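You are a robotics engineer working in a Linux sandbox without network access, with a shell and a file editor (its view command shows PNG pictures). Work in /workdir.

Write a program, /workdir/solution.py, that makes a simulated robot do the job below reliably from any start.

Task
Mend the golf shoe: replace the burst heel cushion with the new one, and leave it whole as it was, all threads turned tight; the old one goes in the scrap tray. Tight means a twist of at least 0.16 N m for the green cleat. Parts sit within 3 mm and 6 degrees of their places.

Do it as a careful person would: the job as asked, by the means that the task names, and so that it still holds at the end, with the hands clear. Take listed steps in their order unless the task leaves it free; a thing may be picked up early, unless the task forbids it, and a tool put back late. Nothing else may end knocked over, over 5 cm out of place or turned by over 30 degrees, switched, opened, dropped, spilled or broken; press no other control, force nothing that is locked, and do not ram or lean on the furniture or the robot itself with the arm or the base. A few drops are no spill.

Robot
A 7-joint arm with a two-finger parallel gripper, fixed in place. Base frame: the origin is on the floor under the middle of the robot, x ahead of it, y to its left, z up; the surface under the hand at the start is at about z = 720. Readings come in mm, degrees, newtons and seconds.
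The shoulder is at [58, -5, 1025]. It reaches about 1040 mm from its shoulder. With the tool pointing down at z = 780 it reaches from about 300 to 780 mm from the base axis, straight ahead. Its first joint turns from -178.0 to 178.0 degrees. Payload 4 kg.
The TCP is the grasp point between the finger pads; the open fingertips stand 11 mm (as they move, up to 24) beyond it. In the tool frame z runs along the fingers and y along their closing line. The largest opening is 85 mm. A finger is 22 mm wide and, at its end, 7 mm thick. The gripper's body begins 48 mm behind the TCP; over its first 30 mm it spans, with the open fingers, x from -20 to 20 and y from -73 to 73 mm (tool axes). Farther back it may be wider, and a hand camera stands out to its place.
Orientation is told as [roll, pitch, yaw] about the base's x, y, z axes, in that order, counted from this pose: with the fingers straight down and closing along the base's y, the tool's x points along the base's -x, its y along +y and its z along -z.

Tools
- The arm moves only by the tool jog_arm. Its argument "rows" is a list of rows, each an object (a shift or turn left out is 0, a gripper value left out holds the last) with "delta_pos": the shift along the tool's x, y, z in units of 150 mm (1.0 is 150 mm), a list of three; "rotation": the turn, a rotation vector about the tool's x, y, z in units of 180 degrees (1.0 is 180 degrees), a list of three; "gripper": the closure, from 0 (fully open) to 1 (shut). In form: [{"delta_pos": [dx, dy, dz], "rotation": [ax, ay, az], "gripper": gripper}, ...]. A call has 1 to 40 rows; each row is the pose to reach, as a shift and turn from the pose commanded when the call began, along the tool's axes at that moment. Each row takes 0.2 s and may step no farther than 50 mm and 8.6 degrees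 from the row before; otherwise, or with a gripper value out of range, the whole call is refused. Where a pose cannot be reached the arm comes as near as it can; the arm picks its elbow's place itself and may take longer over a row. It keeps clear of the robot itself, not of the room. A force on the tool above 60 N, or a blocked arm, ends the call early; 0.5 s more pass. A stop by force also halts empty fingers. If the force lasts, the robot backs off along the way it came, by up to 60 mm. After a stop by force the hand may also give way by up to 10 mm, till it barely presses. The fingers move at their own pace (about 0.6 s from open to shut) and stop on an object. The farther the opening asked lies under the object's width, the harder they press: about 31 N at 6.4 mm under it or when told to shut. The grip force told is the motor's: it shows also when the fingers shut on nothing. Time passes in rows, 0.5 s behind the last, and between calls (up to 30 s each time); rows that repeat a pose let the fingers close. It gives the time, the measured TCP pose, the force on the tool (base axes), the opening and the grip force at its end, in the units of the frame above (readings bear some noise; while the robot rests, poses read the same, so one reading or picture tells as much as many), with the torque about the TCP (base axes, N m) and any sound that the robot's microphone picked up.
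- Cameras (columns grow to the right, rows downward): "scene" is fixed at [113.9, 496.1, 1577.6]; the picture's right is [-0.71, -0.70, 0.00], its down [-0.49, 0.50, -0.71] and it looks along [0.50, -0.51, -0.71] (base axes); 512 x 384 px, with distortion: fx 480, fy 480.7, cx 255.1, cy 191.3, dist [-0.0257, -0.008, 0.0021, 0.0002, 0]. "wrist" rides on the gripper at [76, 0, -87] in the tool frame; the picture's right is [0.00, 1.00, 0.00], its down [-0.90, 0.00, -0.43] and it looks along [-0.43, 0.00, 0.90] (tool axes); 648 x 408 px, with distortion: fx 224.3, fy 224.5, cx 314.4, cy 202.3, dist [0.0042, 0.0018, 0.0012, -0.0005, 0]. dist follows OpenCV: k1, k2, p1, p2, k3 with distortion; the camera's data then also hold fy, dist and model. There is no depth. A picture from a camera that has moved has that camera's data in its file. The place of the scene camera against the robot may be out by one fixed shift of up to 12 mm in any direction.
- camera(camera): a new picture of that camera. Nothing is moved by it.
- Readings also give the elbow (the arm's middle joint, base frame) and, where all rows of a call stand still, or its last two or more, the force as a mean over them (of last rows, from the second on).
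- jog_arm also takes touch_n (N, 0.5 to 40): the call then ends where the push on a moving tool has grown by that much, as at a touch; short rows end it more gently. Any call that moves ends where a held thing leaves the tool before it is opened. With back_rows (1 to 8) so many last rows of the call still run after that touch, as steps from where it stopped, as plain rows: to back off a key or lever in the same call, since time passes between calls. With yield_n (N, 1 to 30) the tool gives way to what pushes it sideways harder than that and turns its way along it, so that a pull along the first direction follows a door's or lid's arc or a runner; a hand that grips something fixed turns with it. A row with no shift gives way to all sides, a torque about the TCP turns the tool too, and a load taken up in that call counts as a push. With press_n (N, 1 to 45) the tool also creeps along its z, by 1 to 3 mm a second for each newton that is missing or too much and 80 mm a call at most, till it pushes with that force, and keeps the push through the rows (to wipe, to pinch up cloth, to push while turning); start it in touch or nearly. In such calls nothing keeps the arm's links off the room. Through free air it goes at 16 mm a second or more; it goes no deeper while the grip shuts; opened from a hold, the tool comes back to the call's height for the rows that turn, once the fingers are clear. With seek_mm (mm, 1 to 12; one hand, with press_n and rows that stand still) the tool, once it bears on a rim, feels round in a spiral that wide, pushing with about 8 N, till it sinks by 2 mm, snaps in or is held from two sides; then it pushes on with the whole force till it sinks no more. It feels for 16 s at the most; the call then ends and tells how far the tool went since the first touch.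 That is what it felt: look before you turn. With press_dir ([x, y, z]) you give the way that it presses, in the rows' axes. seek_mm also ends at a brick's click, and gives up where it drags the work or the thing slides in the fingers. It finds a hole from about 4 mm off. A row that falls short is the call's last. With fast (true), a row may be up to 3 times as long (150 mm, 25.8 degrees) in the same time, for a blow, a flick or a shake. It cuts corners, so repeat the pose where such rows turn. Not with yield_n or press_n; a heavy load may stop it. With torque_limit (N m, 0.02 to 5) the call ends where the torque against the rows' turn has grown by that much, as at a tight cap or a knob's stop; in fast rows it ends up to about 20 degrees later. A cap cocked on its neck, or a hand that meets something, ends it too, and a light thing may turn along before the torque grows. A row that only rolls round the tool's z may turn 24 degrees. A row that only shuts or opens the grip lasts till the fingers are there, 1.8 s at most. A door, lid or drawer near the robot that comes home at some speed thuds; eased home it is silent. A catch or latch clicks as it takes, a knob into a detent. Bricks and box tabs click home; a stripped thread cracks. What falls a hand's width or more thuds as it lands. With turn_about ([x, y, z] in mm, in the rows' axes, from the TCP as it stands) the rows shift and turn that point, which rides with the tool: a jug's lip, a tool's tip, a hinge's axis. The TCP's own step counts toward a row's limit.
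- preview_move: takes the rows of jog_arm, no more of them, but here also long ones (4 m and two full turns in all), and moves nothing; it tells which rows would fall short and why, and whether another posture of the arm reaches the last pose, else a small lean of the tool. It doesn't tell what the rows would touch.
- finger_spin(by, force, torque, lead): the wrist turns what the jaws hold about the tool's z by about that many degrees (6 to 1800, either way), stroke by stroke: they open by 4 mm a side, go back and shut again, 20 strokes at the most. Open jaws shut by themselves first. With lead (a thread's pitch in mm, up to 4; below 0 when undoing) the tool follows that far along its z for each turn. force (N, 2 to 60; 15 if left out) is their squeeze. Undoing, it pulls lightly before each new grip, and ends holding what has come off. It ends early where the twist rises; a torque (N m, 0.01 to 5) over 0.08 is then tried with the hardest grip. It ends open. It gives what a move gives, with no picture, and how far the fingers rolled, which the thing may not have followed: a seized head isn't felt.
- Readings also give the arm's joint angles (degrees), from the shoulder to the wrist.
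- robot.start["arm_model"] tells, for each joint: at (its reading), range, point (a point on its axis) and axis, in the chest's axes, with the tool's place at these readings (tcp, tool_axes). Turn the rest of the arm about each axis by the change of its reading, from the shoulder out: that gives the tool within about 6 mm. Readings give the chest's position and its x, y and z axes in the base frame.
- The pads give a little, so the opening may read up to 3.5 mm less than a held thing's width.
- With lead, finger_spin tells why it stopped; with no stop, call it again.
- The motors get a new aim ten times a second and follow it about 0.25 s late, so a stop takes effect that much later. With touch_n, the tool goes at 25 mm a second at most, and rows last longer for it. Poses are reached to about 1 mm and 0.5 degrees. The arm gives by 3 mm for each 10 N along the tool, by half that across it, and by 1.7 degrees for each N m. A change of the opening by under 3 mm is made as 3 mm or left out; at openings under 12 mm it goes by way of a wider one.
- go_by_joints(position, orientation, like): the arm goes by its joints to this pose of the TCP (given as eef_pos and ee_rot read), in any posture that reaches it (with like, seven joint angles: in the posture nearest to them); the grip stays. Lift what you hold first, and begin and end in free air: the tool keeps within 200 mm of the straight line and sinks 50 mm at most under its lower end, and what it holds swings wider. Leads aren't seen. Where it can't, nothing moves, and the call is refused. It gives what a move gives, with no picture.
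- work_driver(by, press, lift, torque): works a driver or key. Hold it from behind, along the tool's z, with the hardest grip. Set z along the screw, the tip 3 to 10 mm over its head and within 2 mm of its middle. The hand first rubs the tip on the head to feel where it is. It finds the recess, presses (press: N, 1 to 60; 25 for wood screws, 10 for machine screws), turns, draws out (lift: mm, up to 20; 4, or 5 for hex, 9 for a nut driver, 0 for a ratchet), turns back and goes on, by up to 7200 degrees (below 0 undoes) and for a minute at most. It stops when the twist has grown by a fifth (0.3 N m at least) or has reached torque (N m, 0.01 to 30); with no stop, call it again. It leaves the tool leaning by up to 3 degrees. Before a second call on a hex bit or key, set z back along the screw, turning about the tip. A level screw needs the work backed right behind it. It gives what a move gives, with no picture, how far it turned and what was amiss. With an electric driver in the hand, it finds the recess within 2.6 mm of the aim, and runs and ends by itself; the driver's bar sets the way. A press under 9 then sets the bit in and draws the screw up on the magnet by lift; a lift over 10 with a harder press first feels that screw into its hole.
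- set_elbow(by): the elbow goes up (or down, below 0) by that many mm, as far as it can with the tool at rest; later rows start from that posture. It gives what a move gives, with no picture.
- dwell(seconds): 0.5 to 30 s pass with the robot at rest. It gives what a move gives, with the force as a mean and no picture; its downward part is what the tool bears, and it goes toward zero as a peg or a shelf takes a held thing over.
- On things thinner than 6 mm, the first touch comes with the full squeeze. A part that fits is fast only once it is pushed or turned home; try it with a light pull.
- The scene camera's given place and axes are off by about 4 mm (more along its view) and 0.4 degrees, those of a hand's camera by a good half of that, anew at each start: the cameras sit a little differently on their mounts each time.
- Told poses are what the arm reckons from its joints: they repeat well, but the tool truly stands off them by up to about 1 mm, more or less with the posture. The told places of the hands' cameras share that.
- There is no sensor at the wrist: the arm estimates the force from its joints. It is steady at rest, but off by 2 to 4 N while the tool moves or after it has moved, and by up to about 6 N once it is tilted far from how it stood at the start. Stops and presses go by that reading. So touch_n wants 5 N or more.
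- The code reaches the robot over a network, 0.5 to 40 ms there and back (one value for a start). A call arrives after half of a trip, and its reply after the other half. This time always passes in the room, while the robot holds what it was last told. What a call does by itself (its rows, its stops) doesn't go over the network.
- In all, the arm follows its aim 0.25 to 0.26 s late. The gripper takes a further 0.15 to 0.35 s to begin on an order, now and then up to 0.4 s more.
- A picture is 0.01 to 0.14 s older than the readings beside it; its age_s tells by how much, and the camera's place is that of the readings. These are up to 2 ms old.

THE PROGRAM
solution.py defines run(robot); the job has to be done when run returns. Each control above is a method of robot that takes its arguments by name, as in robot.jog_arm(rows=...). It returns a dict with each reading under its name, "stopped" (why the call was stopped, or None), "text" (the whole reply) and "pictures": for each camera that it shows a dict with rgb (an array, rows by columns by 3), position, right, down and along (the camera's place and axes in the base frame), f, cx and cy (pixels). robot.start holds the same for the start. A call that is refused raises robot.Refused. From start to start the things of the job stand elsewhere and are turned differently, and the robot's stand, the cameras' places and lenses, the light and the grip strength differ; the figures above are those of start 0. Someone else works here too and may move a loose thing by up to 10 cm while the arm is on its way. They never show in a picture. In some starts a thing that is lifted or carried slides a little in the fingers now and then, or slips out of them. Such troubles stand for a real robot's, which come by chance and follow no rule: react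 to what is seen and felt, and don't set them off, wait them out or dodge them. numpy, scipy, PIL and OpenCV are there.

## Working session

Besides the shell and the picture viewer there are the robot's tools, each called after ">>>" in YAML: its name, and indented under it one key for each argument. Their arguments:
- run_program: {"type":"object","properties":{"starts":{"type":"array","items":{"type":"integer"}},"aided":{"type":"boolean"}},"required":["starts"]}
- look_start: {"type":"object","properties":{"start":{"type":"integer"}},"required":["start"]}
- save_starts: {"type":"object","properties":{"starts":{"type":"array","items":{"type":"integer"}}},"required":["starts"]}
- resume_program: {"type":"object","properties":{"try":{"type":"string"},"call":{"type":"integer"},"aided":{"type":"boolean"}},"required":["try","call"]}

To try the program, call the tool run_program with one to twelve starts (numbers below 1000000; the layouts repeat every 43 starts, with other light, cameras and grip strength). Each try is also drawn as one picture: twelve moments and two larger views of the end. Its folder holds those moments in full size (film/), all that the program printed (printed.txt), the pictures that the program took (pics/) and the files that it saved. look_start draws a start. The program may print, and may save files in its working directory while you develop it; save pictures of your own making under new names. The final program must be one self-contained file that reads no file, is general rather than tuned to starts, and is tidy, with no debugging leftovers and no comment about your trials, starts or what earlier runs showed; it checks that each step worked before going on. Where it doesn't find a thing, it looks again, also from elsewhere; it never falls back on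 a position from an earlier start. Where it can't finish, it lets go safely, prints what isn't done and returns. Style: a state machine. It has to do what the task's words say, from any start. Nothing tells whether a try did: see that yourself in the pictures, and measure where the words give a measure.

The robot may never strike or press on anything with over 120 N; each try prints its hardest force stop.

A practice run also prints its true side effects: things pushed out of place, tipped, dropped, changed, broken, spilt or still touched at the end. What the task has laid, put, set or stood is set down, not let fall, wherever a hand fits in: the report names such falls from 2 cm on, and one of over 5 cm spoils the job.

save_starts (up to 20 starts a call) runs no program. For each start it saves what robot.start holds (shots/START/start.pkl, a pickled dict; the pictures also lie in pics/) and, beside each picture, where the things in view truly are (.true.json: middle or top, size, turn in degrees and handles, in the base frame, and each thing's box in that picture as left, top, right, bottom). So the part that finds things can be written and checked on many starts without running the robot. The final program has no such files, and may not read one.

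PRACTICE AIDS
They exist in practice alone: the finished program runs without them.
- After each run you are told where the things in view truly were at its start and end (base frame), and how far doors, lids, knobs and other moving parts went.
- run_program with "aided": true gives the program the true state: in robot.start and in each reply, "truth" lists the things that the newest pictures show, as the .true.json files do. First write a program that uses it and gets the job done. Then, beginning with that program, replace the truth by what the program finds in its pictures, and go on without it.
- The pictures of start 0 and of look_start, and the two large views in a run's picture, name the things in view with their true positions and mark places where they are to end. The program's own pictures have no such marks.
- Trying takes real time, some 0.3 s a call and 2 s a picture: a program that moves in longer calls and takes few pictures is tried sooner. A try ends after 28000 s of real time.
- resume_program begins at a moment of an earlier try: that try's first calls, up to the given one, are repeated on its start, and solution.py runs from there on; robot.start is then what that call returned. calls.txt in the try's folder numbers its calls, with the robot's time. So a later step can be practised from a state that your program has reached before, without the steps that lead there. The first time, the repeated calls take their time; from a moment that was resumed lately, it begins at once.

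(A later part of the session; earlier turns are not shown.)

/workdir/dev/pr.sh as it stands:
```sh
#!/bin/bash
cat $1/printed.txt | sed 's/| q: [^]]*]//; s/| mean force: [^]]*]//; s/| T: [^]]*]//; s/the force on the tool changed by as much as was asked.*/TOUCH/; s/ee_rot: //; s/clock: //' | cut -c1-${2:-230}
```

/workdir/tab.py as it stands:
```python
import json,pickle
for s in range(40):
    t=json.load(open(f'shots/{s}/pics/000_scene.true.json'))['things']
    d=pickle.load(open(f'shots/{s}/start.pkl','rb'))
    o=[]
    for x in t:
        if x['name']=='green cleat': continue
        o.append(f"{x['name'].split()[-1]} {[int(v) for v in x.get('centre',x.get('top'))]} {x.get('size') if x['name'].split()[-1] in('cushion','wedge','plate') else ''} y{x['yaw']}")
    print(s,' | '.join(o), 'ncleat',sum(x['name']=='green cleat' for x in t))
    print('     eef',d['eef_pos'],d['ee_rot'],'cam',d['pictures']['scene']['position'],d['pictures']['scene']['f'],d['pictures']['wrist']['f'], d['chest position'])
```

```bash
cd /workdir; for R in $(ls -d runs/* | tail -6); do echo == $R; dev/pr.sh $R | grep -v '^\[c[0-3].*gf: [23][0-9]' | sed 's/| F: [^]]*]//; s/\[36.0, 34.0, 16.0\]//' | cut -c1-130; done
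```

```text
== runs/010_start0
   T new cushion [642.0, -120.0, 738.0]  -132.0 0 [730.0, 746.0]
[joints 3] 2.6 | p: [533.8, 93.0, 1059.7] | [-0.1, 0.1, 90.1]   | width: 85.2 | gf: 0.1 
   T new cushion [642.0, -120.0, 738.0]  -132.0 0 [730.0, 746.0]
   T new cushion [642.0, -120.0, 738.0]  -132.0 0 [730.0, 746.0]
   T new cushion [642.0, -120.0, 738.0]  -132.0 0 [730.0, 746.0]
[grip 36] 20.4 | p: [642.1, -120.0, 761.3] | [-0.3, -0.1, -132.4]    | width: 32.8 | gf: 30.4 
[c4 50] 28.6 | p: [533.7, -124.3, 774.7] | [-0.2, -0.1, -132.4]   | width: 32.8 | gf: 30.1 
   T new cushion [534.0, -124.0, 752.0]  -132.0 1 [744.0, 761.0]
   T new cushion [534.0, -124.0, 738.0]  -132.0 0 [730.0, 747.0]
[grip 74] 38.6 | p: [535.0, -125.1, 761.1] | [0.1, 0.0, -131.9]    | width: 32.8 | gf: 30.7 
[c4 88] 46.9 | p: [554.5, -144.6, 774.7] | [0.1, 0.0, -131.8]   | width: 32.8 | gf: 31.0 
   T new cushion [555.0, -144.0, 751.0]  -131.0 4 [742.0, 761.0]
   T new cushion [555.0, -144.0, 738.0]  -131.0 0 [730.0, 747.0]
[grip 114] 58.2 | p: [555.5, -144.0, 761.5] | [0.1, 0.0, -131.3]    | width: 32.8 | gf: 30.8 
[c4 131] 68.2 | p: [534.3, -124.9, 775.3] | [0.1, -0.2, -131.3]   | width: 32.8 | gf: 31.4 
   T new cushion [535.0, -124.0, 752.0]  -131.0 3 [743.0, 761.0]
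   T new cushion [535.0, -123.0, 738.0]  -131.0 0 [730.0, 747.0]
[grip 150] 79.0 | p: [535.0, -122.2, 760.8] | [0.3, 0.3, -130.8]    | width: 32.8 | gf: 30.0 
[c4 166] 89.5 | p: [554.4, -143.7, 775.5] | [0.0, 0.3, -130.9]   | width: 32.8 | gf: 30.7 
   T new cushion [554.0, -144.0, 753.0]  -131.0 1 [745.0, 761.0]
   T new cushion [554.0, -144.0, 738.0]  -131.0 0 [730.0, 747.0]
[grip 186] 101.4 | p: [554.4, -143.9, 761.0] | [0.0, -0.2, -130.8]    | width: 32.8 | gf: 30.9 
[c4 201] 112.1 | p: [534.7, -122.4, 775.0] | [0.1, -0.2, -131.2]   | width: 32.8 | gf: 31.1 
   T new cushion [534.0, -123.0, 753.0]  -131.0 0 [744.0, 761.0]
== runs/010_start1
   T new cushion [609.0, -248.0, 738.0]  176.0 0 [730.0, 747.0]
[joints 2] 2.5 | p: [533.7, 13.4, 1059.3] | [0.1, 0.2, 90.0]   | width: 85.2 | gf: 0.1 
   T new cushion [609.0, -248.0, 738.0]  176.0 0 [730.0, 747.0]
   T new cushion [609.0, -248.0, 738.0]  176.0 0 [730.0, 747.0]
   T new cushion [609.0, -248.0, 738.0]  176.0 0 [730.0, 747.0]
[grip 31] 19.2 | p: [609.7, -248.4, 761.5] | [0.0, -0.4, 175.9]    | width: 32.5 | gf: 36.5 
[c4 47] 27.8 | p: [534.0, -223.9, 774.5] | [0.1, -0.3, 175.9]   | width: 32.5 | gf: 37.2 
   T new cushion [533.0, -224.0, 752.0]  176.0 0 [744.0, 760.0]
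   T new cushion [534.0, -224.0, 738.0]  176.0 0 [730.0, 747.0]
[grip 70] 38.3 | p: [535.2, -223.7, 760.9] | [0.0, 0.1, 175.9]    | width: 32.5 | gf: 36.6 
[c4 85] 46.8 | p: [555.3, -244.0, 775.4] | [0.0, 0.1, 175.9]   | width: 32.5 | gf: 36.8 
   T new cushion [554.0, -244.0, 753.0]  176.0 0 [745.0, 761.0]
   T new cushion [554.0, -244.0, 738.0]  176.0 0 [730.0, 747.0]
[grip 106] 58.2 | p: [553.4, -244.5, 761.3] | [0.0, 0.1, 176.1]    | width: 32.5 | gf: 36.5 
[c4 120] 66.6 | p: [533.8, -223.8, 775.1] | [0.0, 0.1, 176.1]   | width: 32.5 | gf: 36.8 
   T new cushion [534.0, -224.0, 753.0]  176.0 0 [745.0, 761.0]
   T new cushion [534.0, -225.0, 738.0]  176.0 0 [730.0, 747.0]
[grip 141] 78.3 | p: [532.6, -224.7, 761.1] | [-0.1, -0.2, 176.1]    | width: 32.5 | gf: 37.5 
[c4 154] 86.8 | p: [553.5, -243.5, 775.6] | [0.0, -0.2, 176.1]   | width: 32.5 | gf: 37.2 
   T new cushion [554.0, -244.0, 753.0]  176.0 0 [745.0, 761.0]
   T new cushion [553.0, -244.0, 738.0]  176.0 0 [730.0, 747.0]
[grip 171] 97.9 | p: [553.4, -243.9, 761.7] | [0.4, 0.1, 176.1]    | width: 32.5 | gf: 36.8 
[c4 185] 108.0 | p: [534.2, -224.4, 775.2] | [0.2, 0.1, 175.7]   | width: 32.5 | gf: 36.7 
   T new cushion [534.0, -225.0, 752.0]  176.0 1 [744.0, 761.0]
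== runs/010_start13
   T new cushion [636.0, -122.0, 738.0]  19.0 0 [730.0, 746.0]
[joints 10] 12.2 | p: [534.1, 93.1, 1059.7] | [0.0, -0.2, 90.3]   | width: 85.2 | gf: 0.0 
   T new cushion [636.0, -122.0, 738.0]  19.0 0 [730.0, 746.0]
   T new cushion [636.0, -122.0, 738.0]  19.0 0 [730.0, 746.0]
   T new cushion [636.0, -122.0, 738.0]  19.0 0 [730.0, 746.0]
[grip 46] 29.3 | p: [638.4, -126.3, 769.8] | [0.3, 0.4, -161.3]    | width: 0.0 | gf: 34.1  | stops so far: 1, the hardest at 60 N
SLIP
   T new cushion [638.0, -124.0, 738.0]  19.0 0 [730.0, 746.0]
[dwell 57] 32.2 | p: [634.1, -126.0, 781.9] | [0.0, -0.1, -161.5]    | width: 0.0 | gf: 31.3  | stops so far: 1, the hardest at 60
[dwell 62] 33.8 | p: [634.1, -126.0, 781.9] | [0.0, -0.2, -161.5]    | width: 0.0 | gf: 31.5  | stops so far: 1, the hardest at 60
   T new cushion [638.0, -124.0, 738.0]  19.0 0 [730.0, 746.0]
   T new cushion [638.0, -124.0, 738.0]  19.0 0 [730.0, 746.0]
   T new cushion [638.0, -124.0, 738.0]  19.0 0 [730.0, 746.0]
[grip 85] 42.4 | p: [639.9, -129.4, 764.5] | [-0.8, 0.5, -161.4]    | width: 32.4 | gf: 42.8  | stops so far: 1, the hardest at 60
[c0 91] 43.7 | p: [636.1, -129.4, 795.6] | [-0.5, -0.1, -161.3]   | width: 32.4 | gf: 42.3  | stops so far: 1, the hardest at 60 N
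[c1 94] 45.4 | p: [637.7, -123.6, 950.1] | [0.0, -0.1, -161.1]   | width: 32.4 | gf: 42.8  | stops so far: 1, the hardest at 60 N
[c2 97] 47.4 | p: [603.8, 115.7, 949.4] | [0.1, -0.1, -161.2]   | width: 32.4 | gf: 41.9  | stops so far: 1, the hardest at 60 N
[c3 100] 49.3 | p: [553.9, -143.6, 949.0] | [-0.1, 0.0, -161.1]   | width: 32.4 | gf: 42.4  | stops so far: 1, the hardest at 60 N
[c4 103] 51.0 | p: [554.1, -143.5, 773.3] | [0.0, -0.1, -161.1]   | width: 32.4 | gf: 42.2  | stops so far: 1, the hardest at 60 N
   T new cushion [554.0, -143.0, 748.0]  20.0 2 [739.0, 756.0]
   T new cushion [554.0, -144.0, 738.0]  20.0 0 [730.0, 747.0]
[grip 119] 60.8 | p: [555.5, -144.4, 761.0] | [0.0, 0.1, -159.7]    | width: 32.4 | gf: 42.9  | stops so far: 1, the hardest at 60
[c0 122] 62.2 | p: [554.9, -144.3, 800.8] | [0.0, 0.1, -159.8]   | width: 32.4 | gf: 42.9  | stops so far: 1, the hardest at 60 N
[c1 124] 63.9 | p: [554.2, -144.7, 951.3] | [0.0, 0.1, -159.8]   | width: 32.4 | gf: 43.3  | stops so far: 1, the hardest at 60 N
[c2 127] 65.8 | p: [605.3, 115.0, 949.7] | [0.1, 0.0, -159.8]   | width: 32.4 | gf: 42.8  | stops so far: 1, the hardest at 60 N
[c3 130] 67.7 | p: [534.4, -124.4, 950.4] | [-0.1, 0.1, -159.7]   | width: 32.4 | gf: 42.9  | stops so far: 1, the hardest at 60 N
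[c4 133] 69.5 | p: [534.4, -123.7, 774.7] | [-0.1, 0.0, -159.8]   | width: 32.4 | gf: 42.5  | stops so far: 1, the hardest at 60 N
   T new cushion [534.0, -123.0, 752.0]  20.0 1 [744.0, 760.0]
   T new cushion [535.0, -124.0, 738.0]  20.0 0 [730.0, 747.0]
[grip 149] 79.6 | p: [535.3, -124.1, 761.4] | [-0.1, 0.1, -160.2]    | width: 32.4 | gf: 42.7  | stops so far: 1, the hardest at 6
[c0 152] 81.0 | p: [535.4, -124.3, 800.6] | [0.0, 0.0, -160.2]   | width: 32.4 | gf: 42.8  | stops so far: 1, the hardest at 60 N
[c1 154] 82.5 | p: [534.5, -124.0, 950.5] | [-0.1, 0.0, -160.2]   | width: 32.4 | gf: 42.9  | stops so far: 1, the hardest at 60 N
[c2 157] 84.4 | p: [604.2, 115.6, 950.2] | [0.1, -0.1, -160.3]   | width: 32.4 | gf: 42.9  | stops so far: 1, the hardest at 60 N
[c3 159] 86.4 | p: [553.8, -143.9, 950.2] | [-0.2, 0.1, -160.2]   | width: 32.4 | gf: 42.6  | stops so far: 1, the hardest at 60 N
[c4 162] 88.1 | p: [554.2, -144.1, 775.0] | [0.0, 0.1, -160.2]   | width: 32.4 | gf: 42.7  | stops so far: 1, the hardest at 60 N
   T new cushion [554.0, -144.0, 752.0]  20.0 3 [743.0, 761.0]
   T new cushion [554.0, -145.0, 738.0]  20.0 0 [730.0, 747.0]
[grip 180] 98.4 | p: [554.4, -146.0, 760.7] | [0.0, 0.1, -160.2]    | width: 32.4 | gf: 42.8  | stops so far: 1, the hardest at 60
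[c0 183] 99.7 | p: [554.2, -145.9, 800.5] | [0.0, 0.2, -160.2]   | width: 32.4 | gf: 42.2  | stops so far: 1, the hardest at 60 N
[c1 185] 101.4 | p: [553.8, -145.6, 950.6] | [0.0, 0.2, -160.2]   | width: 32.4 | gf: 43.1  | stops so far: 1, the hardest at 60 N
[c2 188] 103.3 | p: [603.4, 114.9, 949.6] | [0.1, 0.1, -160.3]   | width: 32.4 | gf: 42.1  | stops so far: 1, the hardest at 60 N
[c3 191] 105.3 | p: [533.7, -124.5, 950.0] | [-0.1, 0.2, -160.2]   | width: 32.4 | gf: 42.6  | stops so far: 1, the hardest at 60 
[c4 194] 107.0 | p: [534.7, -125.1, 775.4] | [0.1, 0.1, -160.2]   | width: 32.4 | gf: 42.7  | stops so far: 1, the hardest at 60 N
   T new cushion [534.0, -125.0, 753.0]  20.0 0 [745.0, 761.0]
== runs/010_start3
   T new cushion [669.0, -320.0, 738.0]  36.0 0 [730.0, 746.0]
[joints 10] 11.9 | p: [534.1, -67.4, 1060.1] | [0.0, 0.3, 89.9]   | width: 85.2 | gf: 0.2 
   T new cushion [669.0, -320.0, 738.0]  36.0 0 [730.0, 746.0]
   T new cushion [669.0, -320.0, 738.0]  36.0 0 [730.0, 746.0]
   T new cushion [669.0, -320.0, 738.0]  36.0 0 [730.0, 746.0]
[grip 44] 28.8 | p: [668.9, -321.2, 761.8] | [-0.5, 0.0, -144.0]    | width: 32.8 | gf: 30.5 
[c4 64] 37.4 | p: [532.8, -326.5, 773.6] | [0.0, 0.1, -144.1]   | width: 32.8 | gf: 29.9 
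   T new cushion [534.0, -326.0, 750.0]  36.0 3 [740.0, 759.0]
   T new cushion [533.0, -327.0, 738.0]  36.0 0 [730.0, 747.0]
[grip 88] 48.0 | p: [531.9, -327.8, 761.0] | [-0.2, -0.2, -144.0]    | width: 32.8 | gf: 29.8 
[c4 103] 57.9 | p: [553.7, -343.9, 775.4] | [0.2, -0.9, -143.6]   | width: 32.8 | gf: 29.2 
   T new cushion [555.0, -343.0, 753.0]  37.0 1 [745.0, 762.0]
   T new cushion [554.0, -344.0, 738.0]  37.0 0 [730.0, 747.0]
[grip 121] 68.8 | p: [553.8, -344.3, 760.4] | [-0.1, -0.1, -143.1]    | width: 32.8 | gf: 29.5 
[c4 134] 77.3 | p: [531.7, -327.1, 773.9] | [-0.4, 0.6, -143.5]   | width: 32.8 | gf: 29.9 
   T new cushion [532.0, -327.0, 752.0]  36.0 1 [744.0, 760.0]
   T new cushion [533.0, -325.0, 738.0]  37.0 0 [730.0, 747.0]
[grip 150] 85.8 | p: [531.2, -327.7, 761.0] | [0.3, 0.1, -142.9]    | width: 32.8 | gf: 29.1 
[c4 164] 94.3 | p: [554.8, -345.2, 775.0] | [0.4, -0.5, -142.8]   | width: 32.8 | gf: 28.7 
   T new cushion [557.0, -344.0, 752.0]  38.0 4 [743.0, 762.0]
   T new cushion [556.0, -344.0, 738.0]  38.0 0 [730.0, 747.0]
[grip 182] 104.1 | p: [556.8, -345.7, 761.6] | [0.2, -0.2, -141.9]    | width: 32.8 | gf: 29.6 
[c4 195] 112.6 | p: [533.7, -326.2, 774.9] | [-0.1, 0.3, -142.1]   | width: 32.8 | gf: 29.8 
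   T new cushion [534.0, -326.0, 752.0]  39.0 1 [743.0, 761.0]
== runs/010_start5
   T new cushion [554.0, -215.0, 738.0]  7.0 0 [730.0, 747.0]
[joints 11] 12.6 | p: [534.0, 12.5, 1059.5] | [0.2, 0.0, 90.2]   | width: 85.3 | gf: 0.1 
   T new cushion [554.0, -215.0, 738.0]  7.0 0 [730.0, 747.0]
   T new cushion [554.0, -215.0, 738.0]  7.0 0 [730.0, 747.0]
   T new cushion [554.0, -215.0, 738.0]  7.0 0 [730.0, 747.0]
[grip 41] 28.6 | p: [554.7, -216.0, 761.3] | [0.0, 0.1, -173.2]    | width: 32.5 | gf: 43.0 
[c0 44] 29.9 | p: [554.3, -215.2, 800.2] | [-0.1, 0.0, -173.3]   | width: 32.5 | gf: 42.6 
[c1 46] 31.4 | p: [554.5, -215.4, 949.8] | [-0.1, 0.0, -173.2]   | width: 32.5 | gf: 42.8 
[c2 49] 33.1 | p: [604.8, 16.1, 949.4] | [0.2, -0.1, -173.3]   | width: 32.5 | gf: 42.6 
[c3 52] 35.0 | p: [534.8, -224.0, 949.6] | [-0.2, 0.1, -173.2]   | width: 32.5 | gf: 42.6 
[c4 55] 36.7 | p: [534.9, -224.7, 775.2] | [0.0, 0.1, -173.3]   | width: 32.5 | gf: 42.0 
   T new cushion [534.0, -225.0, 753.0]  7.0 0 [744.0, 761.0]
   T new cushion [535.0, -226.0, 738.0]  7.0 0 [730.0, 747.0]
[grip 77] 46.2 | p: [535.8, -226.3, 761.0] | [-0.1, 0.0, -173.2]    | width: 32.5 | gf: 42.1 
[c0 79] 47.5 | p: [535.4, -226.3, 800.9] | [0.0, 0.0, -173.2]   | width: 32.5 | gf: 42.1 
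[c1 82] 49.0 | p: [535.4, -226.4, 950.9] | [-0.1, 0.0, -173.2]   | width: 32.5 | gf: 42.7 
[c2 85] 51.0 | p: [603.9, 15.7, 950.9] | [0.1, 0.0, -173.2]   | width: 32.5 | gf: 42.3 
[c3 88] 52.9 | p: [554.9, -244.3, 950.2] | [-0.4, 0.1, -173.1]   | width: 32.5 | gf: 42.6 
[c4 92] 54.7 | p: [554.8, -244.0, 775.0] | [0.0, 0.0, -173.1]   | width: 32.5 | gf: 42.8 
   T new cushion [554.0, -245.0, 753.0]  7.0 1 [745.0, 761.0]
   T new cushion [554.0, -246.0, 738.0]  7.0 0 [730.0, 747.0]
[grip 113] 64.6 | p: [554.6, -245.2, 761.3] | [0.0, 0.3, -172.7]    | width: 32.5 | gf: 42.8 
[c0 117] 65.9 | p: [554.9, -245.8, 800.5] | [-0.1, 0.3, -172.7]   | width: 32.5 | gf: 42.6 
[c1 119] 67.4 | p: [553.4, -245.3, 950.3] | [-0.1, 0.2, -172.7]   | width: 32.5 | gf: 42.7 
[c2 121] 69.3 | p: [602.6, 15.7, 950.5] | [0.1, 0.2, -172.8]   | width: 32.5 | gf: 42.9 
[c3 124] 71.2 | p: [533.8, -223.7, 950.1] | [-0.2, 0.3, -173.0]   | width: 32.5 | gf: 42.9 
[c4 128] 72.9 | p: [534.9, -223.4, 775.5] | [-0.1, 0.3, -173.0]   | width: 32.5 | gf: 42.4 
   T new cushion [534.0, -224.0, 753.0]  7.0 1 [745.0, 761.0]
   T new cushion [534.0, -224.0, 738.0]  7.0 0 [730.0, 747.0]
[grip 152] 84.5 | p: [534.0, -224.5, 761.5] | [-0.1, -0.2, -172.6]    | width: 32.5 | gf: 42.5 
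[c0 154] 85.8 | p: [533.7, -224.1, 800.6] | [0.0, -0.3, -172.7]   | width: 32.5 | gf: 42.4 
[c1 156] 87.3 | p: [534.0, -224.0, 950.2] | [0.1, 0.0, -172.7]   | width: 32.5 | gf: 42.9 
[c2 159] 89.2 | p: [603.3, 16.9, 949.3] | [0.2, -0.1, -172.7]   | width: 32.5 | gf: 42.7 
[c3 161] 91.2 | p: [554.2, -244.2, 949.4] | [-0.1, 0.0, -172.6]   | width: 32.5 | gf: 43.1 
[c4 164] 92.9 | p: [554.3, -244.4, 775.6] | [0.1, 0.0, -172.6]   | width: 32.5 | gf: 42.3 
   T new cushion [554.0, -245.0, 753.0]  7.0 1 [744.0, 761.0]
   T new cushion [554.0, -245.0, 738.0]  7.0 0 [730.0, 747.0]
[grip 184] 103.0 | p: [555.4, -244.3, 761.0] | [0.1, -0.1, -173.1]    | width: 32.5 | gf: 42.9 
[c0 187] 104.3 | p: [555.3, -244.6, 799.8] | [0.1, -0.1, -173.1]   | width: 32.5 | gf: 43.5 
[c1 189] 105.9 | p: [554.2, -244.7, 950.2] | [0.1, -0.1, -173.1]   | width: 32.5 | gf: 42.9 
[c2 191] 107.8 | p: [604.9, 15.9, 951.2] | [0.1, 0.3, -173.3]   | width: 32.5 | gf: 43.1 
[c3 193] 109.7 | p: [534.5, -224.4, 950.3] | [-0.1, 0.2, -173.1]   | width: 32.5 | gf: 42.4 
[c4 196] 111.4 | p: [535.0, -222.9, 774.7] | [0.0, 0.0, -173.1]   | width: 32.5 | gf: 42.9 
   T new cushion [534.0, -224.0, 752.0]  7.0 0 [744.0, 760.0]
== runs/010_start7
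   T new cushion [664.0, -17.0, 738.0]  -145.0 0 [730.0, 746.0]
[joints 11] 13.3 | p: [534.1, 172.5, 1059.9] | [0.0, 0.2, 90.0]   | width: 85.2 | gf: 0.1 
   T new cushion [664.0, -17.0, 738.0]  -145.0 0 [730.0, 746.0]
   T new cushion [664.0, -17.0, 738.0]  -145.0 0 [730.0, 746.0]
   T new cushion [664.0, -17.0, 738.0]  -145.0 0 [730.0, 746.0]
[grip 48] 30.5 | p: [666.5, -21.3, 766.0] | [-1.1, 0.8, -145.4]    | width: 32.0 | gf: 36.2  | stops so far: 1, the hardest at 60 
[c4 67] 38.9 | p: [534.8, -23.6, 775.3] | [0.2, 0.2, -145.1]   | width: 32.0 | gf: 35.7  | stops so far: 1, the hardest at 60 N
   T new cushion [535.0, -23.0, 748.0]  -145.0 1 [739.0, 756.0]
   T new cushion [539.0, -23.0, 739.0]  -144.0 0 [730.0, 747.0]
[grip 91] 48.3 | p: [538.0, -24.3, 760.8] | [0.1, 0.8, -144.0]    | width: 0.0 | gf: 28.1  | stops so far: 1, the hardest at 60 N
SLIP
   T new cushion [589.0, -11.0, 738.0]  -146.0 0 [730.0, 747.0]
[dwell 97] 51.2 | p: [539.2, -22.2, 800.0] | [0.2, -0.1, -143.9]    | width: 0.0 | gf: 27.7  | stops so far: 1, the hardest at 60 
[dwell 99] 52.7 | p: [539.2, -22.2, 800.0] | [0.2, -0.1, -143.9]    | width: 0.0 | gf: 27.7  | stops so far: 1, the hardest at 60 
   T new cushion [589.0, -11.0, 738.0]  -146.0 0 [730.0, 747.0]
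   T new cushion [589.0, -11.0, 738.0]  -146.0 0 [730.0, 747.0]
   T new cushion [589.0, -11.0, 738.0]  -146.0 0 [730.0, 747.0]
[grip 115] 61.4 | p: [589.0, -10.8, 761.0] | [-0.2, -0.1, -145.8]    | width: 32.8 | gf: 35.9  | stops so far: 1, the hardest at 6
[c4 129] 69.9 | p: [534.3, -23.7, 775.0] | [-0.1, -0.1, -145.8]   | width: 32.4 | gf: 35.5  | stops so far: 1, the hardest at 60 N
   T new cushion [534.0, -24.0, 752.0]  -145.0 3 [743.0, 761.0]
   T new cushion [535.0, -24.0, 738.0]  -146.0 0 [730.0, 747.0]
[grip 148] 80.0 | p: [536.0, -23.6, 760.7] | [-0.1, 0.1, -145.8]    | width: 32.4 | gf: 35.3  | stops so far: 1, the hardest at 60
[c4 161] 88.6 | p: [554.8, -44.0, 774.6] | [0.1, -0.3, -146.2]   | width: 32.4 | gf: 35.9  | stops so far: 1, the hardest at 60 N
   T new cushion [554.0, -45.0, 753.0]  -146.0 1 [745.0, 761.0]
   T new cushion [554.0, -45.0, 738.0]  -146.0 0 [730.0, 747.0]
[grip 181] 98.8 | p: [554.2, -45.2, 760.3] | [0.0, 0.2, -145.7]    | width: 32.4 | gf: 36.0  | stops so far: 1, the hardest at 60 
[c4 193] 107.3 | p: [534.2, -23.9, 774.3] | [0.0, 0.2, -145.7]   | width: 32.4 | gf: 35.7  | stops so far: 1, the hardest at 60 N
   T new cushion [534.0, -24.0, 753.0]  -146.0 0 [744.0, 761.0]
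```

```bash
cd /workdir; ls; ls dev runs; cat dev/lib0.py; cat dev/e1.py; cat dev/geo.py; cat dev/show.py
```

```text
dev
mont.py
pics
runs
shots
solution.py
start0
tab.py
dev:
cal0.pkl
e1.py
geo.py
lib0.py
pr.sh
show.py
t1.py
t2.py
t3.py

runs:
002_start1
004_start0
005_start0
006_start0
007_start0
008_start0
009_start0
010_start0
010_start1
010_start13
010_start3
010_start5
010_start7
import math, pickle, json, time
T0=time.time()
import numpy as np, cv2
from scipy.spatial.transform import Rotation as Rot
np.set_printoptions(precision=2,suppress=True,linewidth=200)
R0=np.diag([-1.0,1.0,-1.0])
def rot(rpy): return Rot.from_euler('xyz',rpy,degrees=True).as_matrix()@R0
class Arm:
    def __init__(s,robot):
        s.r=robot; s.n=0; s.rep=None
        st=robot.start
        if 'eef_pos' not in st: st=robot.dwell(seconds=0.5)
        s.take(st); s.sync()
    def sync(s): s.cp=s.p.copy(); s.cR=s.R.copy()
    def take(s,rep,tag=None):
        s.rep=rep
        if 'eef_pos' in rep:
            s.p=np.array(rep['eef_pos'],float); s.R=rot(rep['ee_rot'])
        if tag:
            print(f"[{tag} {time.time()-T0:.0f}]",' | '.join(l.replace('eef_pos','p').replace('wrist_force','F').replace('ft_torque','T').replace('gripper_force','gf').replace('joint angles','q') for l in rep['text'].split('\n') if not l.startswith(('chest','elbow','joints allow'))))
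        return rep
    def rows(s,p,R,step=45,turn=8,grip=None,hold=0):
        d=s.cR.T@(np.array(p,float)-s.cp); rv=Rot.from_matrix(s.cR.T@R).as_rotvec(degrees=True)
        n=max(1,math.ceil(np.linalg.norm(d)/step),math.ceil(np.linalg.norm(rv)/turn))
        rows=[dict(delta_pos=list(map(float,d*min(k,n)/n/150)),rotation=list(map(float,rv*min(k,n)/n/180))) for k in range(1,n+1+hold)]
        if grip is not None:
            for r in rows: r['gripper']=grip
        return rows
    def go(s,p,rpy=None,step=45,turn=8,grip=None,hold=0,tag='go',**kw):
        R=s.cR if rpy is None else rot(rpy) if np.shape(rpy)==(3,) else rpy
        rep=s.take(s.r.jog_arm(rows=s.rows(p,R,step,turn,grip,hold),**kw),tag)
        s.cp=np.array(p,float); s.cR=R
        if rep['stopped'] or 'press_n' in kw: s.sync()
        return rep
    def joints(s,p,rpy,like):
        rep=s.take(s.r.go_by_joints(position=list(map(float,p)),orientation=list(map(float,rpy)),like=like),'joints')
        s.cp=np.array(p,float); s.cR=rot(rpy)
    def fine(s,p,rpy=None,n=3,tol=0.2):
        R=s.cR if rpy is None else rot(rpy)
        for i in range(n):
            e=np.array(p,float)-s.p
            if np.linalg.norm(e)<tol: break
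            s.go(s.cp+e,R,tag='fine',hold=1)
    def grip(s,g,tag='grip'):
        return s.take(s.r.jog_arm(rows=[dict(gripper=g)]),tag)
    def dz(s,dz,step=10,tag='dz',**kw):
        return s.go(s.cp+[0,0,dz],s.cR,step=step,tag=tag,**kw)
    def dwell(s,t=0.5): return s.take(s.r.dwell(seconds=t),'dwell')
    def spin(s,**kw):
        rep=s.take(s.r.finger_spin(**kw),'spin'); s.sync(); return rep
    def snap(s,name,cam='wrist'):
        rep=s.r.camera(camera=cam)
        pic=dict(rep['pictures'][cam]); pic['truth']=rep.get('truth'); pic['p']=s.p; pic['R']=s.R; pic['width']=s.rep.get('width')
        pickle.dump(pic,open(f'{name}.pkl','wb'))
        s.truth=rep.get('truth')
        return pic
    def tell(s,*keys):
        for t in s.truth or []:
            if any(k in t['name'] for k in keys): print('   T',t['name'],t.get('centre',t.get('top')),t.get('size'),t.get('yaw'),t.get('tilt'),t.get('foot_top_z'))
    def T(s,key,near=None):
        c=[t for t in s.truth if key in t['name'] and 'centre' in t]
        if not c: return None
        if near is not None: c.sort(key=lambda t:np.linalg.norm(np.array(t['centre'])-near))
        return c[0]
def run(robot):
    a=Arm(robot); a.truth=robot.start['truth']
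    w=a.T('wedge'); c=np.array(w['centre']); sy=w['yaw']; yaw=sy+180
    az=math.degrees(math.atan2(c[1],c[0]-60))
    a.tell('new')
    a.joints([c[0]-100,c[1]*0.8,1060],[0,0,yaw],[az,30,0,70,0,80,yaw-az-180]); a.snap('o1'); a.tell('new')
    u=np.array([math.cos(math.radians(sy)),math.sin(math.radians(sy)),0]); v=np.array([-u[1],u[0],0])
    a.go(c+u*30+[0,0,100],hold=1,tag=None); a.snap('k1')
    a.go(c+u*60+[0,0,80],[0,0,yaw+90],hold=1,tag=None); a.snap('k2')
    a.go(c+u*90+[0,0,80],[0,0,yaw+180],hold=1,tag=None); a.snap('k3'); a.sync()
    q=c+u*260; q[2]=1000
    a.go(q-v*40,[0,0,yaw+90],tag=None); a.snap('k4'); a.tell('new')
    for i in range(5):
        t=a.T('new')
        if t is None: return
        x,y,z=t['centre']; g=(t['yaw']-yaw-0)%180+yaw
        a.go([x,y,940],[0,0,g],grip=1-50/85,tag=None); a.sync(); a.go([x,y,800],tag=None); a.snap(f'n{i}'); a.tell('new')
        x,y,z=a.T('new')['centre']
        a.go([x,y,800],tag=None); a.go([x,y,760.5],step=15,tag=None); a.grip(1.0)
        ok=True
        P=c+u*(240+20*(i%2))-v*(100-20*(i%2))
        for k,(p,st) in enumerate([([x,y,800],10),([x,y,950],30),([*(c-v*30)[:2],950],40),([P[0],P[1],950],40),([P[0],P[1],775],30)]):
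            a.go(p,step=st,tag=f'c{k}')
            if a.rep['gripper_force']<10 or a.rep['width']<25:
                ok=False; print('SLIP'); a.snap(f'slip{i}'); a.tell('new'); a.dwell(1); a.dwell(1); a.snap(f'slipb{i}'); a.tell('new'); break
        if ok:
            a.snap(f'held{i}'); a.tell('new')
            a.dz(-20,step=4,touch_n=6,tag=None)
        a.grip(1-50/85,tag=None); a.go([a.p[0],a.p[1],950],tag=None); a.snap(f'after{i}')
        if not ok: a.tell('new')
import pickle,cv2,numpy as np
from scipy.spatial.transform import Rotation as Rot
np.set_printoptions(precision=2,suppress=True,linewidth=200)
def load(f): return pickle.load(open(f,'rb'))
def cam(p,corr=np.zeros(6)):
    A=np.array([p['right'],p['down'],p['along']]).T
    U,_,V=np.linalg.svd(A); A=U@V
    return p['position']+A@corr[:3], A@Rot.from_rotvec(corr[3:],degrees=True).as_matrix()
def proj(p,P,corr=np.zeros(6)):
    c,A=cam(p,corr); q=(np.asarray(P,float)-c)@A
    x=q[...,0]/q[...,2]; y=q[...,1]/q[...,2]; r=x*x+y*y; k1,k2,p1,p2,k3=p['dist']
    s=1+k1*r+k2*r*r+k3*r**3
    return np.stack([p['f']*(x*s+2*p1*x*y+p2*(r+2*x*x))+p['cx'],p['fy']*(y*s+p1*(r+2*y*y)+2*p2*x*y)+p['cy']],-1)
def ortho(p,cx,cy,z,hw,hh,res,corr=np.zeros(6),grid=None):
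    xs=np.arange(-hw,hw+1e-6,res); ys=np.arange(hh,-hh-1e-6,-res)
    X,Y=np.meshgrid(xs+cx,ys+cy); uv=proj(p,np.dstack([X,Y,np.full_like(X,z)]),corr).astype(np.float32)
    return cv2.remap(p['rgb'],uv[...,0],uv[...,1],cv2.INTER_CUBIC)
import sys,pickle,cv2,numpy as np
def load(f):
    if f.endswith('.pkl'): return pickle.load(open(f,'rb'))['rgb'][:,:,::-1].copy()
    return cv2.imread(f)
out=sys.argv[1]; sc=float(sys.argv[2]); cols=int(sys.argv[3]); files=sys.argv[4:]
crop=None
if files[0].startswith('crop='):
    crop=list(map(int,files[0][5:].split(','))); files=files[1:]
ims=[]
for f in files:
    im=load(f)
    if crop: im=im[crop[1]:crop[3],crop[0]:crop[2]]
    im=cv2.resize(im,None,fx=sc,fy=sc,interpolation=cv2.INTER_CUBIC if sc>1 else cv2.INTER_AREA)
    cv2.putText(im,'/'.join(f.replace('/pics','').split('/')[-2:])[:-4],(4,14),0,0.5,(0,0,255),1)
    ims.append(im)
h=max(i.shape[0] for i in ims); w=max(i.shape[1] for i in ims)
ims=[cv2.copyMakeBorder(i,0,h-i.shape[0],0,w-i.shape[1],0) for i in ims]
while len(ims)%cols: ims.append(np.zeros_like(ims[0]))
cv2.imwrite(out,np.vstack([np.hstack(ims[i:i+cols]) for i in range(0,len(ims),cols)]))
```

```bash
cd /workdir; cat dev/t2.py; cat dev/tab.py; cat dev/pr.sh; python3 dev/tab.py | head -60; ls runs/010_start0 runs/008*
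```

```text
import sys,glob; sys.path.insert(0,'dev')
from geo import *
from scipy.optimize import least_squares
from scipy.ndimage import map_coordinates
def poly(V,step):
    P=[];N=[]
    for a,b in zip(V,np.roll(V,-1,0)):
        L=np.linalg.norm(b-a); n=max(1,round(L/step)); t=(np.arange(n)+.5)/n
        P+=list(a+(b-a)*t[:,None]); d=(b-a)/L; N+=[[d[1],-d[0]]]*n
    return np.array(P),np.array(N)
def gear(tip=12.2,tw=1.5,root=8.6,rw=2.9):
    V=[]
    for k in range(8):
        c,s=np.cos(k*np.pi/4),np.sin(k*np.pi/4)
        for x,y in((root,-rw),(tip,-tw),(tip,tw),(root,rw)): V.append((c*x-s*y,s*x+c*y))
    P,N=poly(np.array(V),1.3)
    a=np.arange(16)*np.pi/8; C=np.c_[np.cos(a),np.sin(a)]
    return np.r_[P,3*C],np.r_[N,-C]
GP,GN=gear()
def fit(p,c,corr,ret=False):
    F=p['rgb'].astype(np.float32); F=cv2.GaussianBlur(F[...,1]-F[...,2]*0.8,(0,0),0.6)
    def pts(x,d=0):
        R=np.array([[np.cos(x[2]),-np.sin(x[2])],[np.sin(x[2]),np.cos(x[2])]])
        Q=(GP+GN*(d+x[3]))@R.T+x[:2]; return proj(p,np.c_[Q,np.full(len(Q),c[2])],corr)
    uv=proj(p,np.array(c),corr)
    if not(20<uv[0]<628 and 25<uv[1]<300): return None
    samp=lambda uv: map_coordinates(F,[uv[...,1],uv[...,0]],order=1,mode='nearest')
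    best=max(((np.mean(samp(pts(x,-.7))-samp(pts(x,.7))),tuple(x)) for dx in np.arange(-3,3.1,1) for dy in np.arange(-3,3.1,1) for a in np.arange(0,45,7.5) for x in [np.array([c[0]+dx,c[1]+dy,np.radians(a),0])]))
    x=np.array(best[1]); ds=np.arange(-1.5,1.51,.1)
    for it in range(4):
        prof=np.array([samp(pts(x,d)) for d in ds]); g=-(prof[2:]-prof[:-2]); g=np.maximum(g,0)**3
        w=g.sum(0); off=(g*ds[1:-1,None]).sum(0)/(w+1e-9); w=np.minimum(w/np.median(w),1)**.33
        R=np.array([[np.cos(x[2]),-np.sin(x[2])],[np.sin(x[2]),np.cos(x[2])]])
        J=np.c_[GN@R.T,GP[:,0]*GN[:,1]-GP[:,1]*GN[:,0],np.ones(len(GP))]
        ww=w/(1+(off/.3)**2)
        x+=np.linalg.lstsq(J*ww[:,None]**.5,off*ww**.5,rcond=None)[0]
    if ret: return off
    return x,best[0],np.median(abs(off))
if __name__=='__main__':
    C=np.array([[633,146,898],[633,84,898],[612,0,888],[650,0,888],[631,-42,888.]])
    obs=[];pics=[]
    for f in sorted(glob.glob('runs/00[4-9]*/*.pkl')):
        p=load(f)
        if p['rgb'].shape[1]!=648 or '/h' in f or 'tmp' in f or f[-6:-4] in('a7','a8'): continue
        for i,c in enumerate(C):
            if i<2 and not('004' in f or ('005' in f and f[-6:-4] not in('b4','b5','b6'))): continue
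            r=fit(p,c,np.zeros(6))
            if r and r[1]>25 and r[2]<0.2:
                obs.append((f,p,i,proj(p,np.r_[r[0][:2],c[2]]))); print(f,i,r[0][:2]-c[:2],round(np.degrees(r[0][2])%45,1),round(r[0][3],2),round(r[1]),round(r[2],2))
    def res(z):
        return np.concatenate([proj(p,z[6:].reshape(5,3)[i],z[:6])-uv for f,p,i,uv in obs]+[z[:3]/10,z[3:6]/1])
    s=least_squares(res,np.r_[np.zeros(6),C.ravel()],loss='soft_l1',f_scale=.4)
    print(s.x[:6]); print(s.x[6:].reshape(5,3)); r=res(s.x)[:-6].reshape(-1,2); print('rms',r.std(0))
    p=load('shots/0/start.pkl'); c,A=cam(p['pictures']['wrist'],s.x[:6]); R=np.diag([-1,1,-1.]); print(R.T@(c-p['eef_pos']),(R.T@A).T*100)
    pickle.dump(s.x,open('dev/cal0.pkl','wb'))
#!/bin/bash
cat $1/printed.txt | sed 's/| q: [^]]*]//; s/| mean force: [^]]*]//; s/| T: [^]]*]//; s/the force on the tool changed by as much as was asked.*/TOUCH/; s/ee_rot: //; s/clock: //' | cut -c1-${2:-230}
runs/008_start0:
calls.txt
e0.pkl
e4.pkl
e4s.pkl
e5.pkl
e6.pkl
e7.pkl
e8.pkl
e9.pkl
film
film.png
pics
printed.txt
solution.py

runs/010_start0:
after0.pkl
after1.pkl
after2.pkl
after3.pkl
after4.pkl
calls.txt
film
film.png
held0.pkl
held1.pkl
held2.pkl
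held3.pkl
held4.pkl
k1.pkl
k2.pkl
k3.pkl
k4.pkl
n0.pkl
n1.pkl
n2.pkl
n3.pkl
n4.pkl
o1.pkl
pics
printed.txt
solution.pycat: dev/tab.py: No such file or directory
python3.13: can't open file '/workdir/dev/tab.py': [Errno 2] No such file or directory
```

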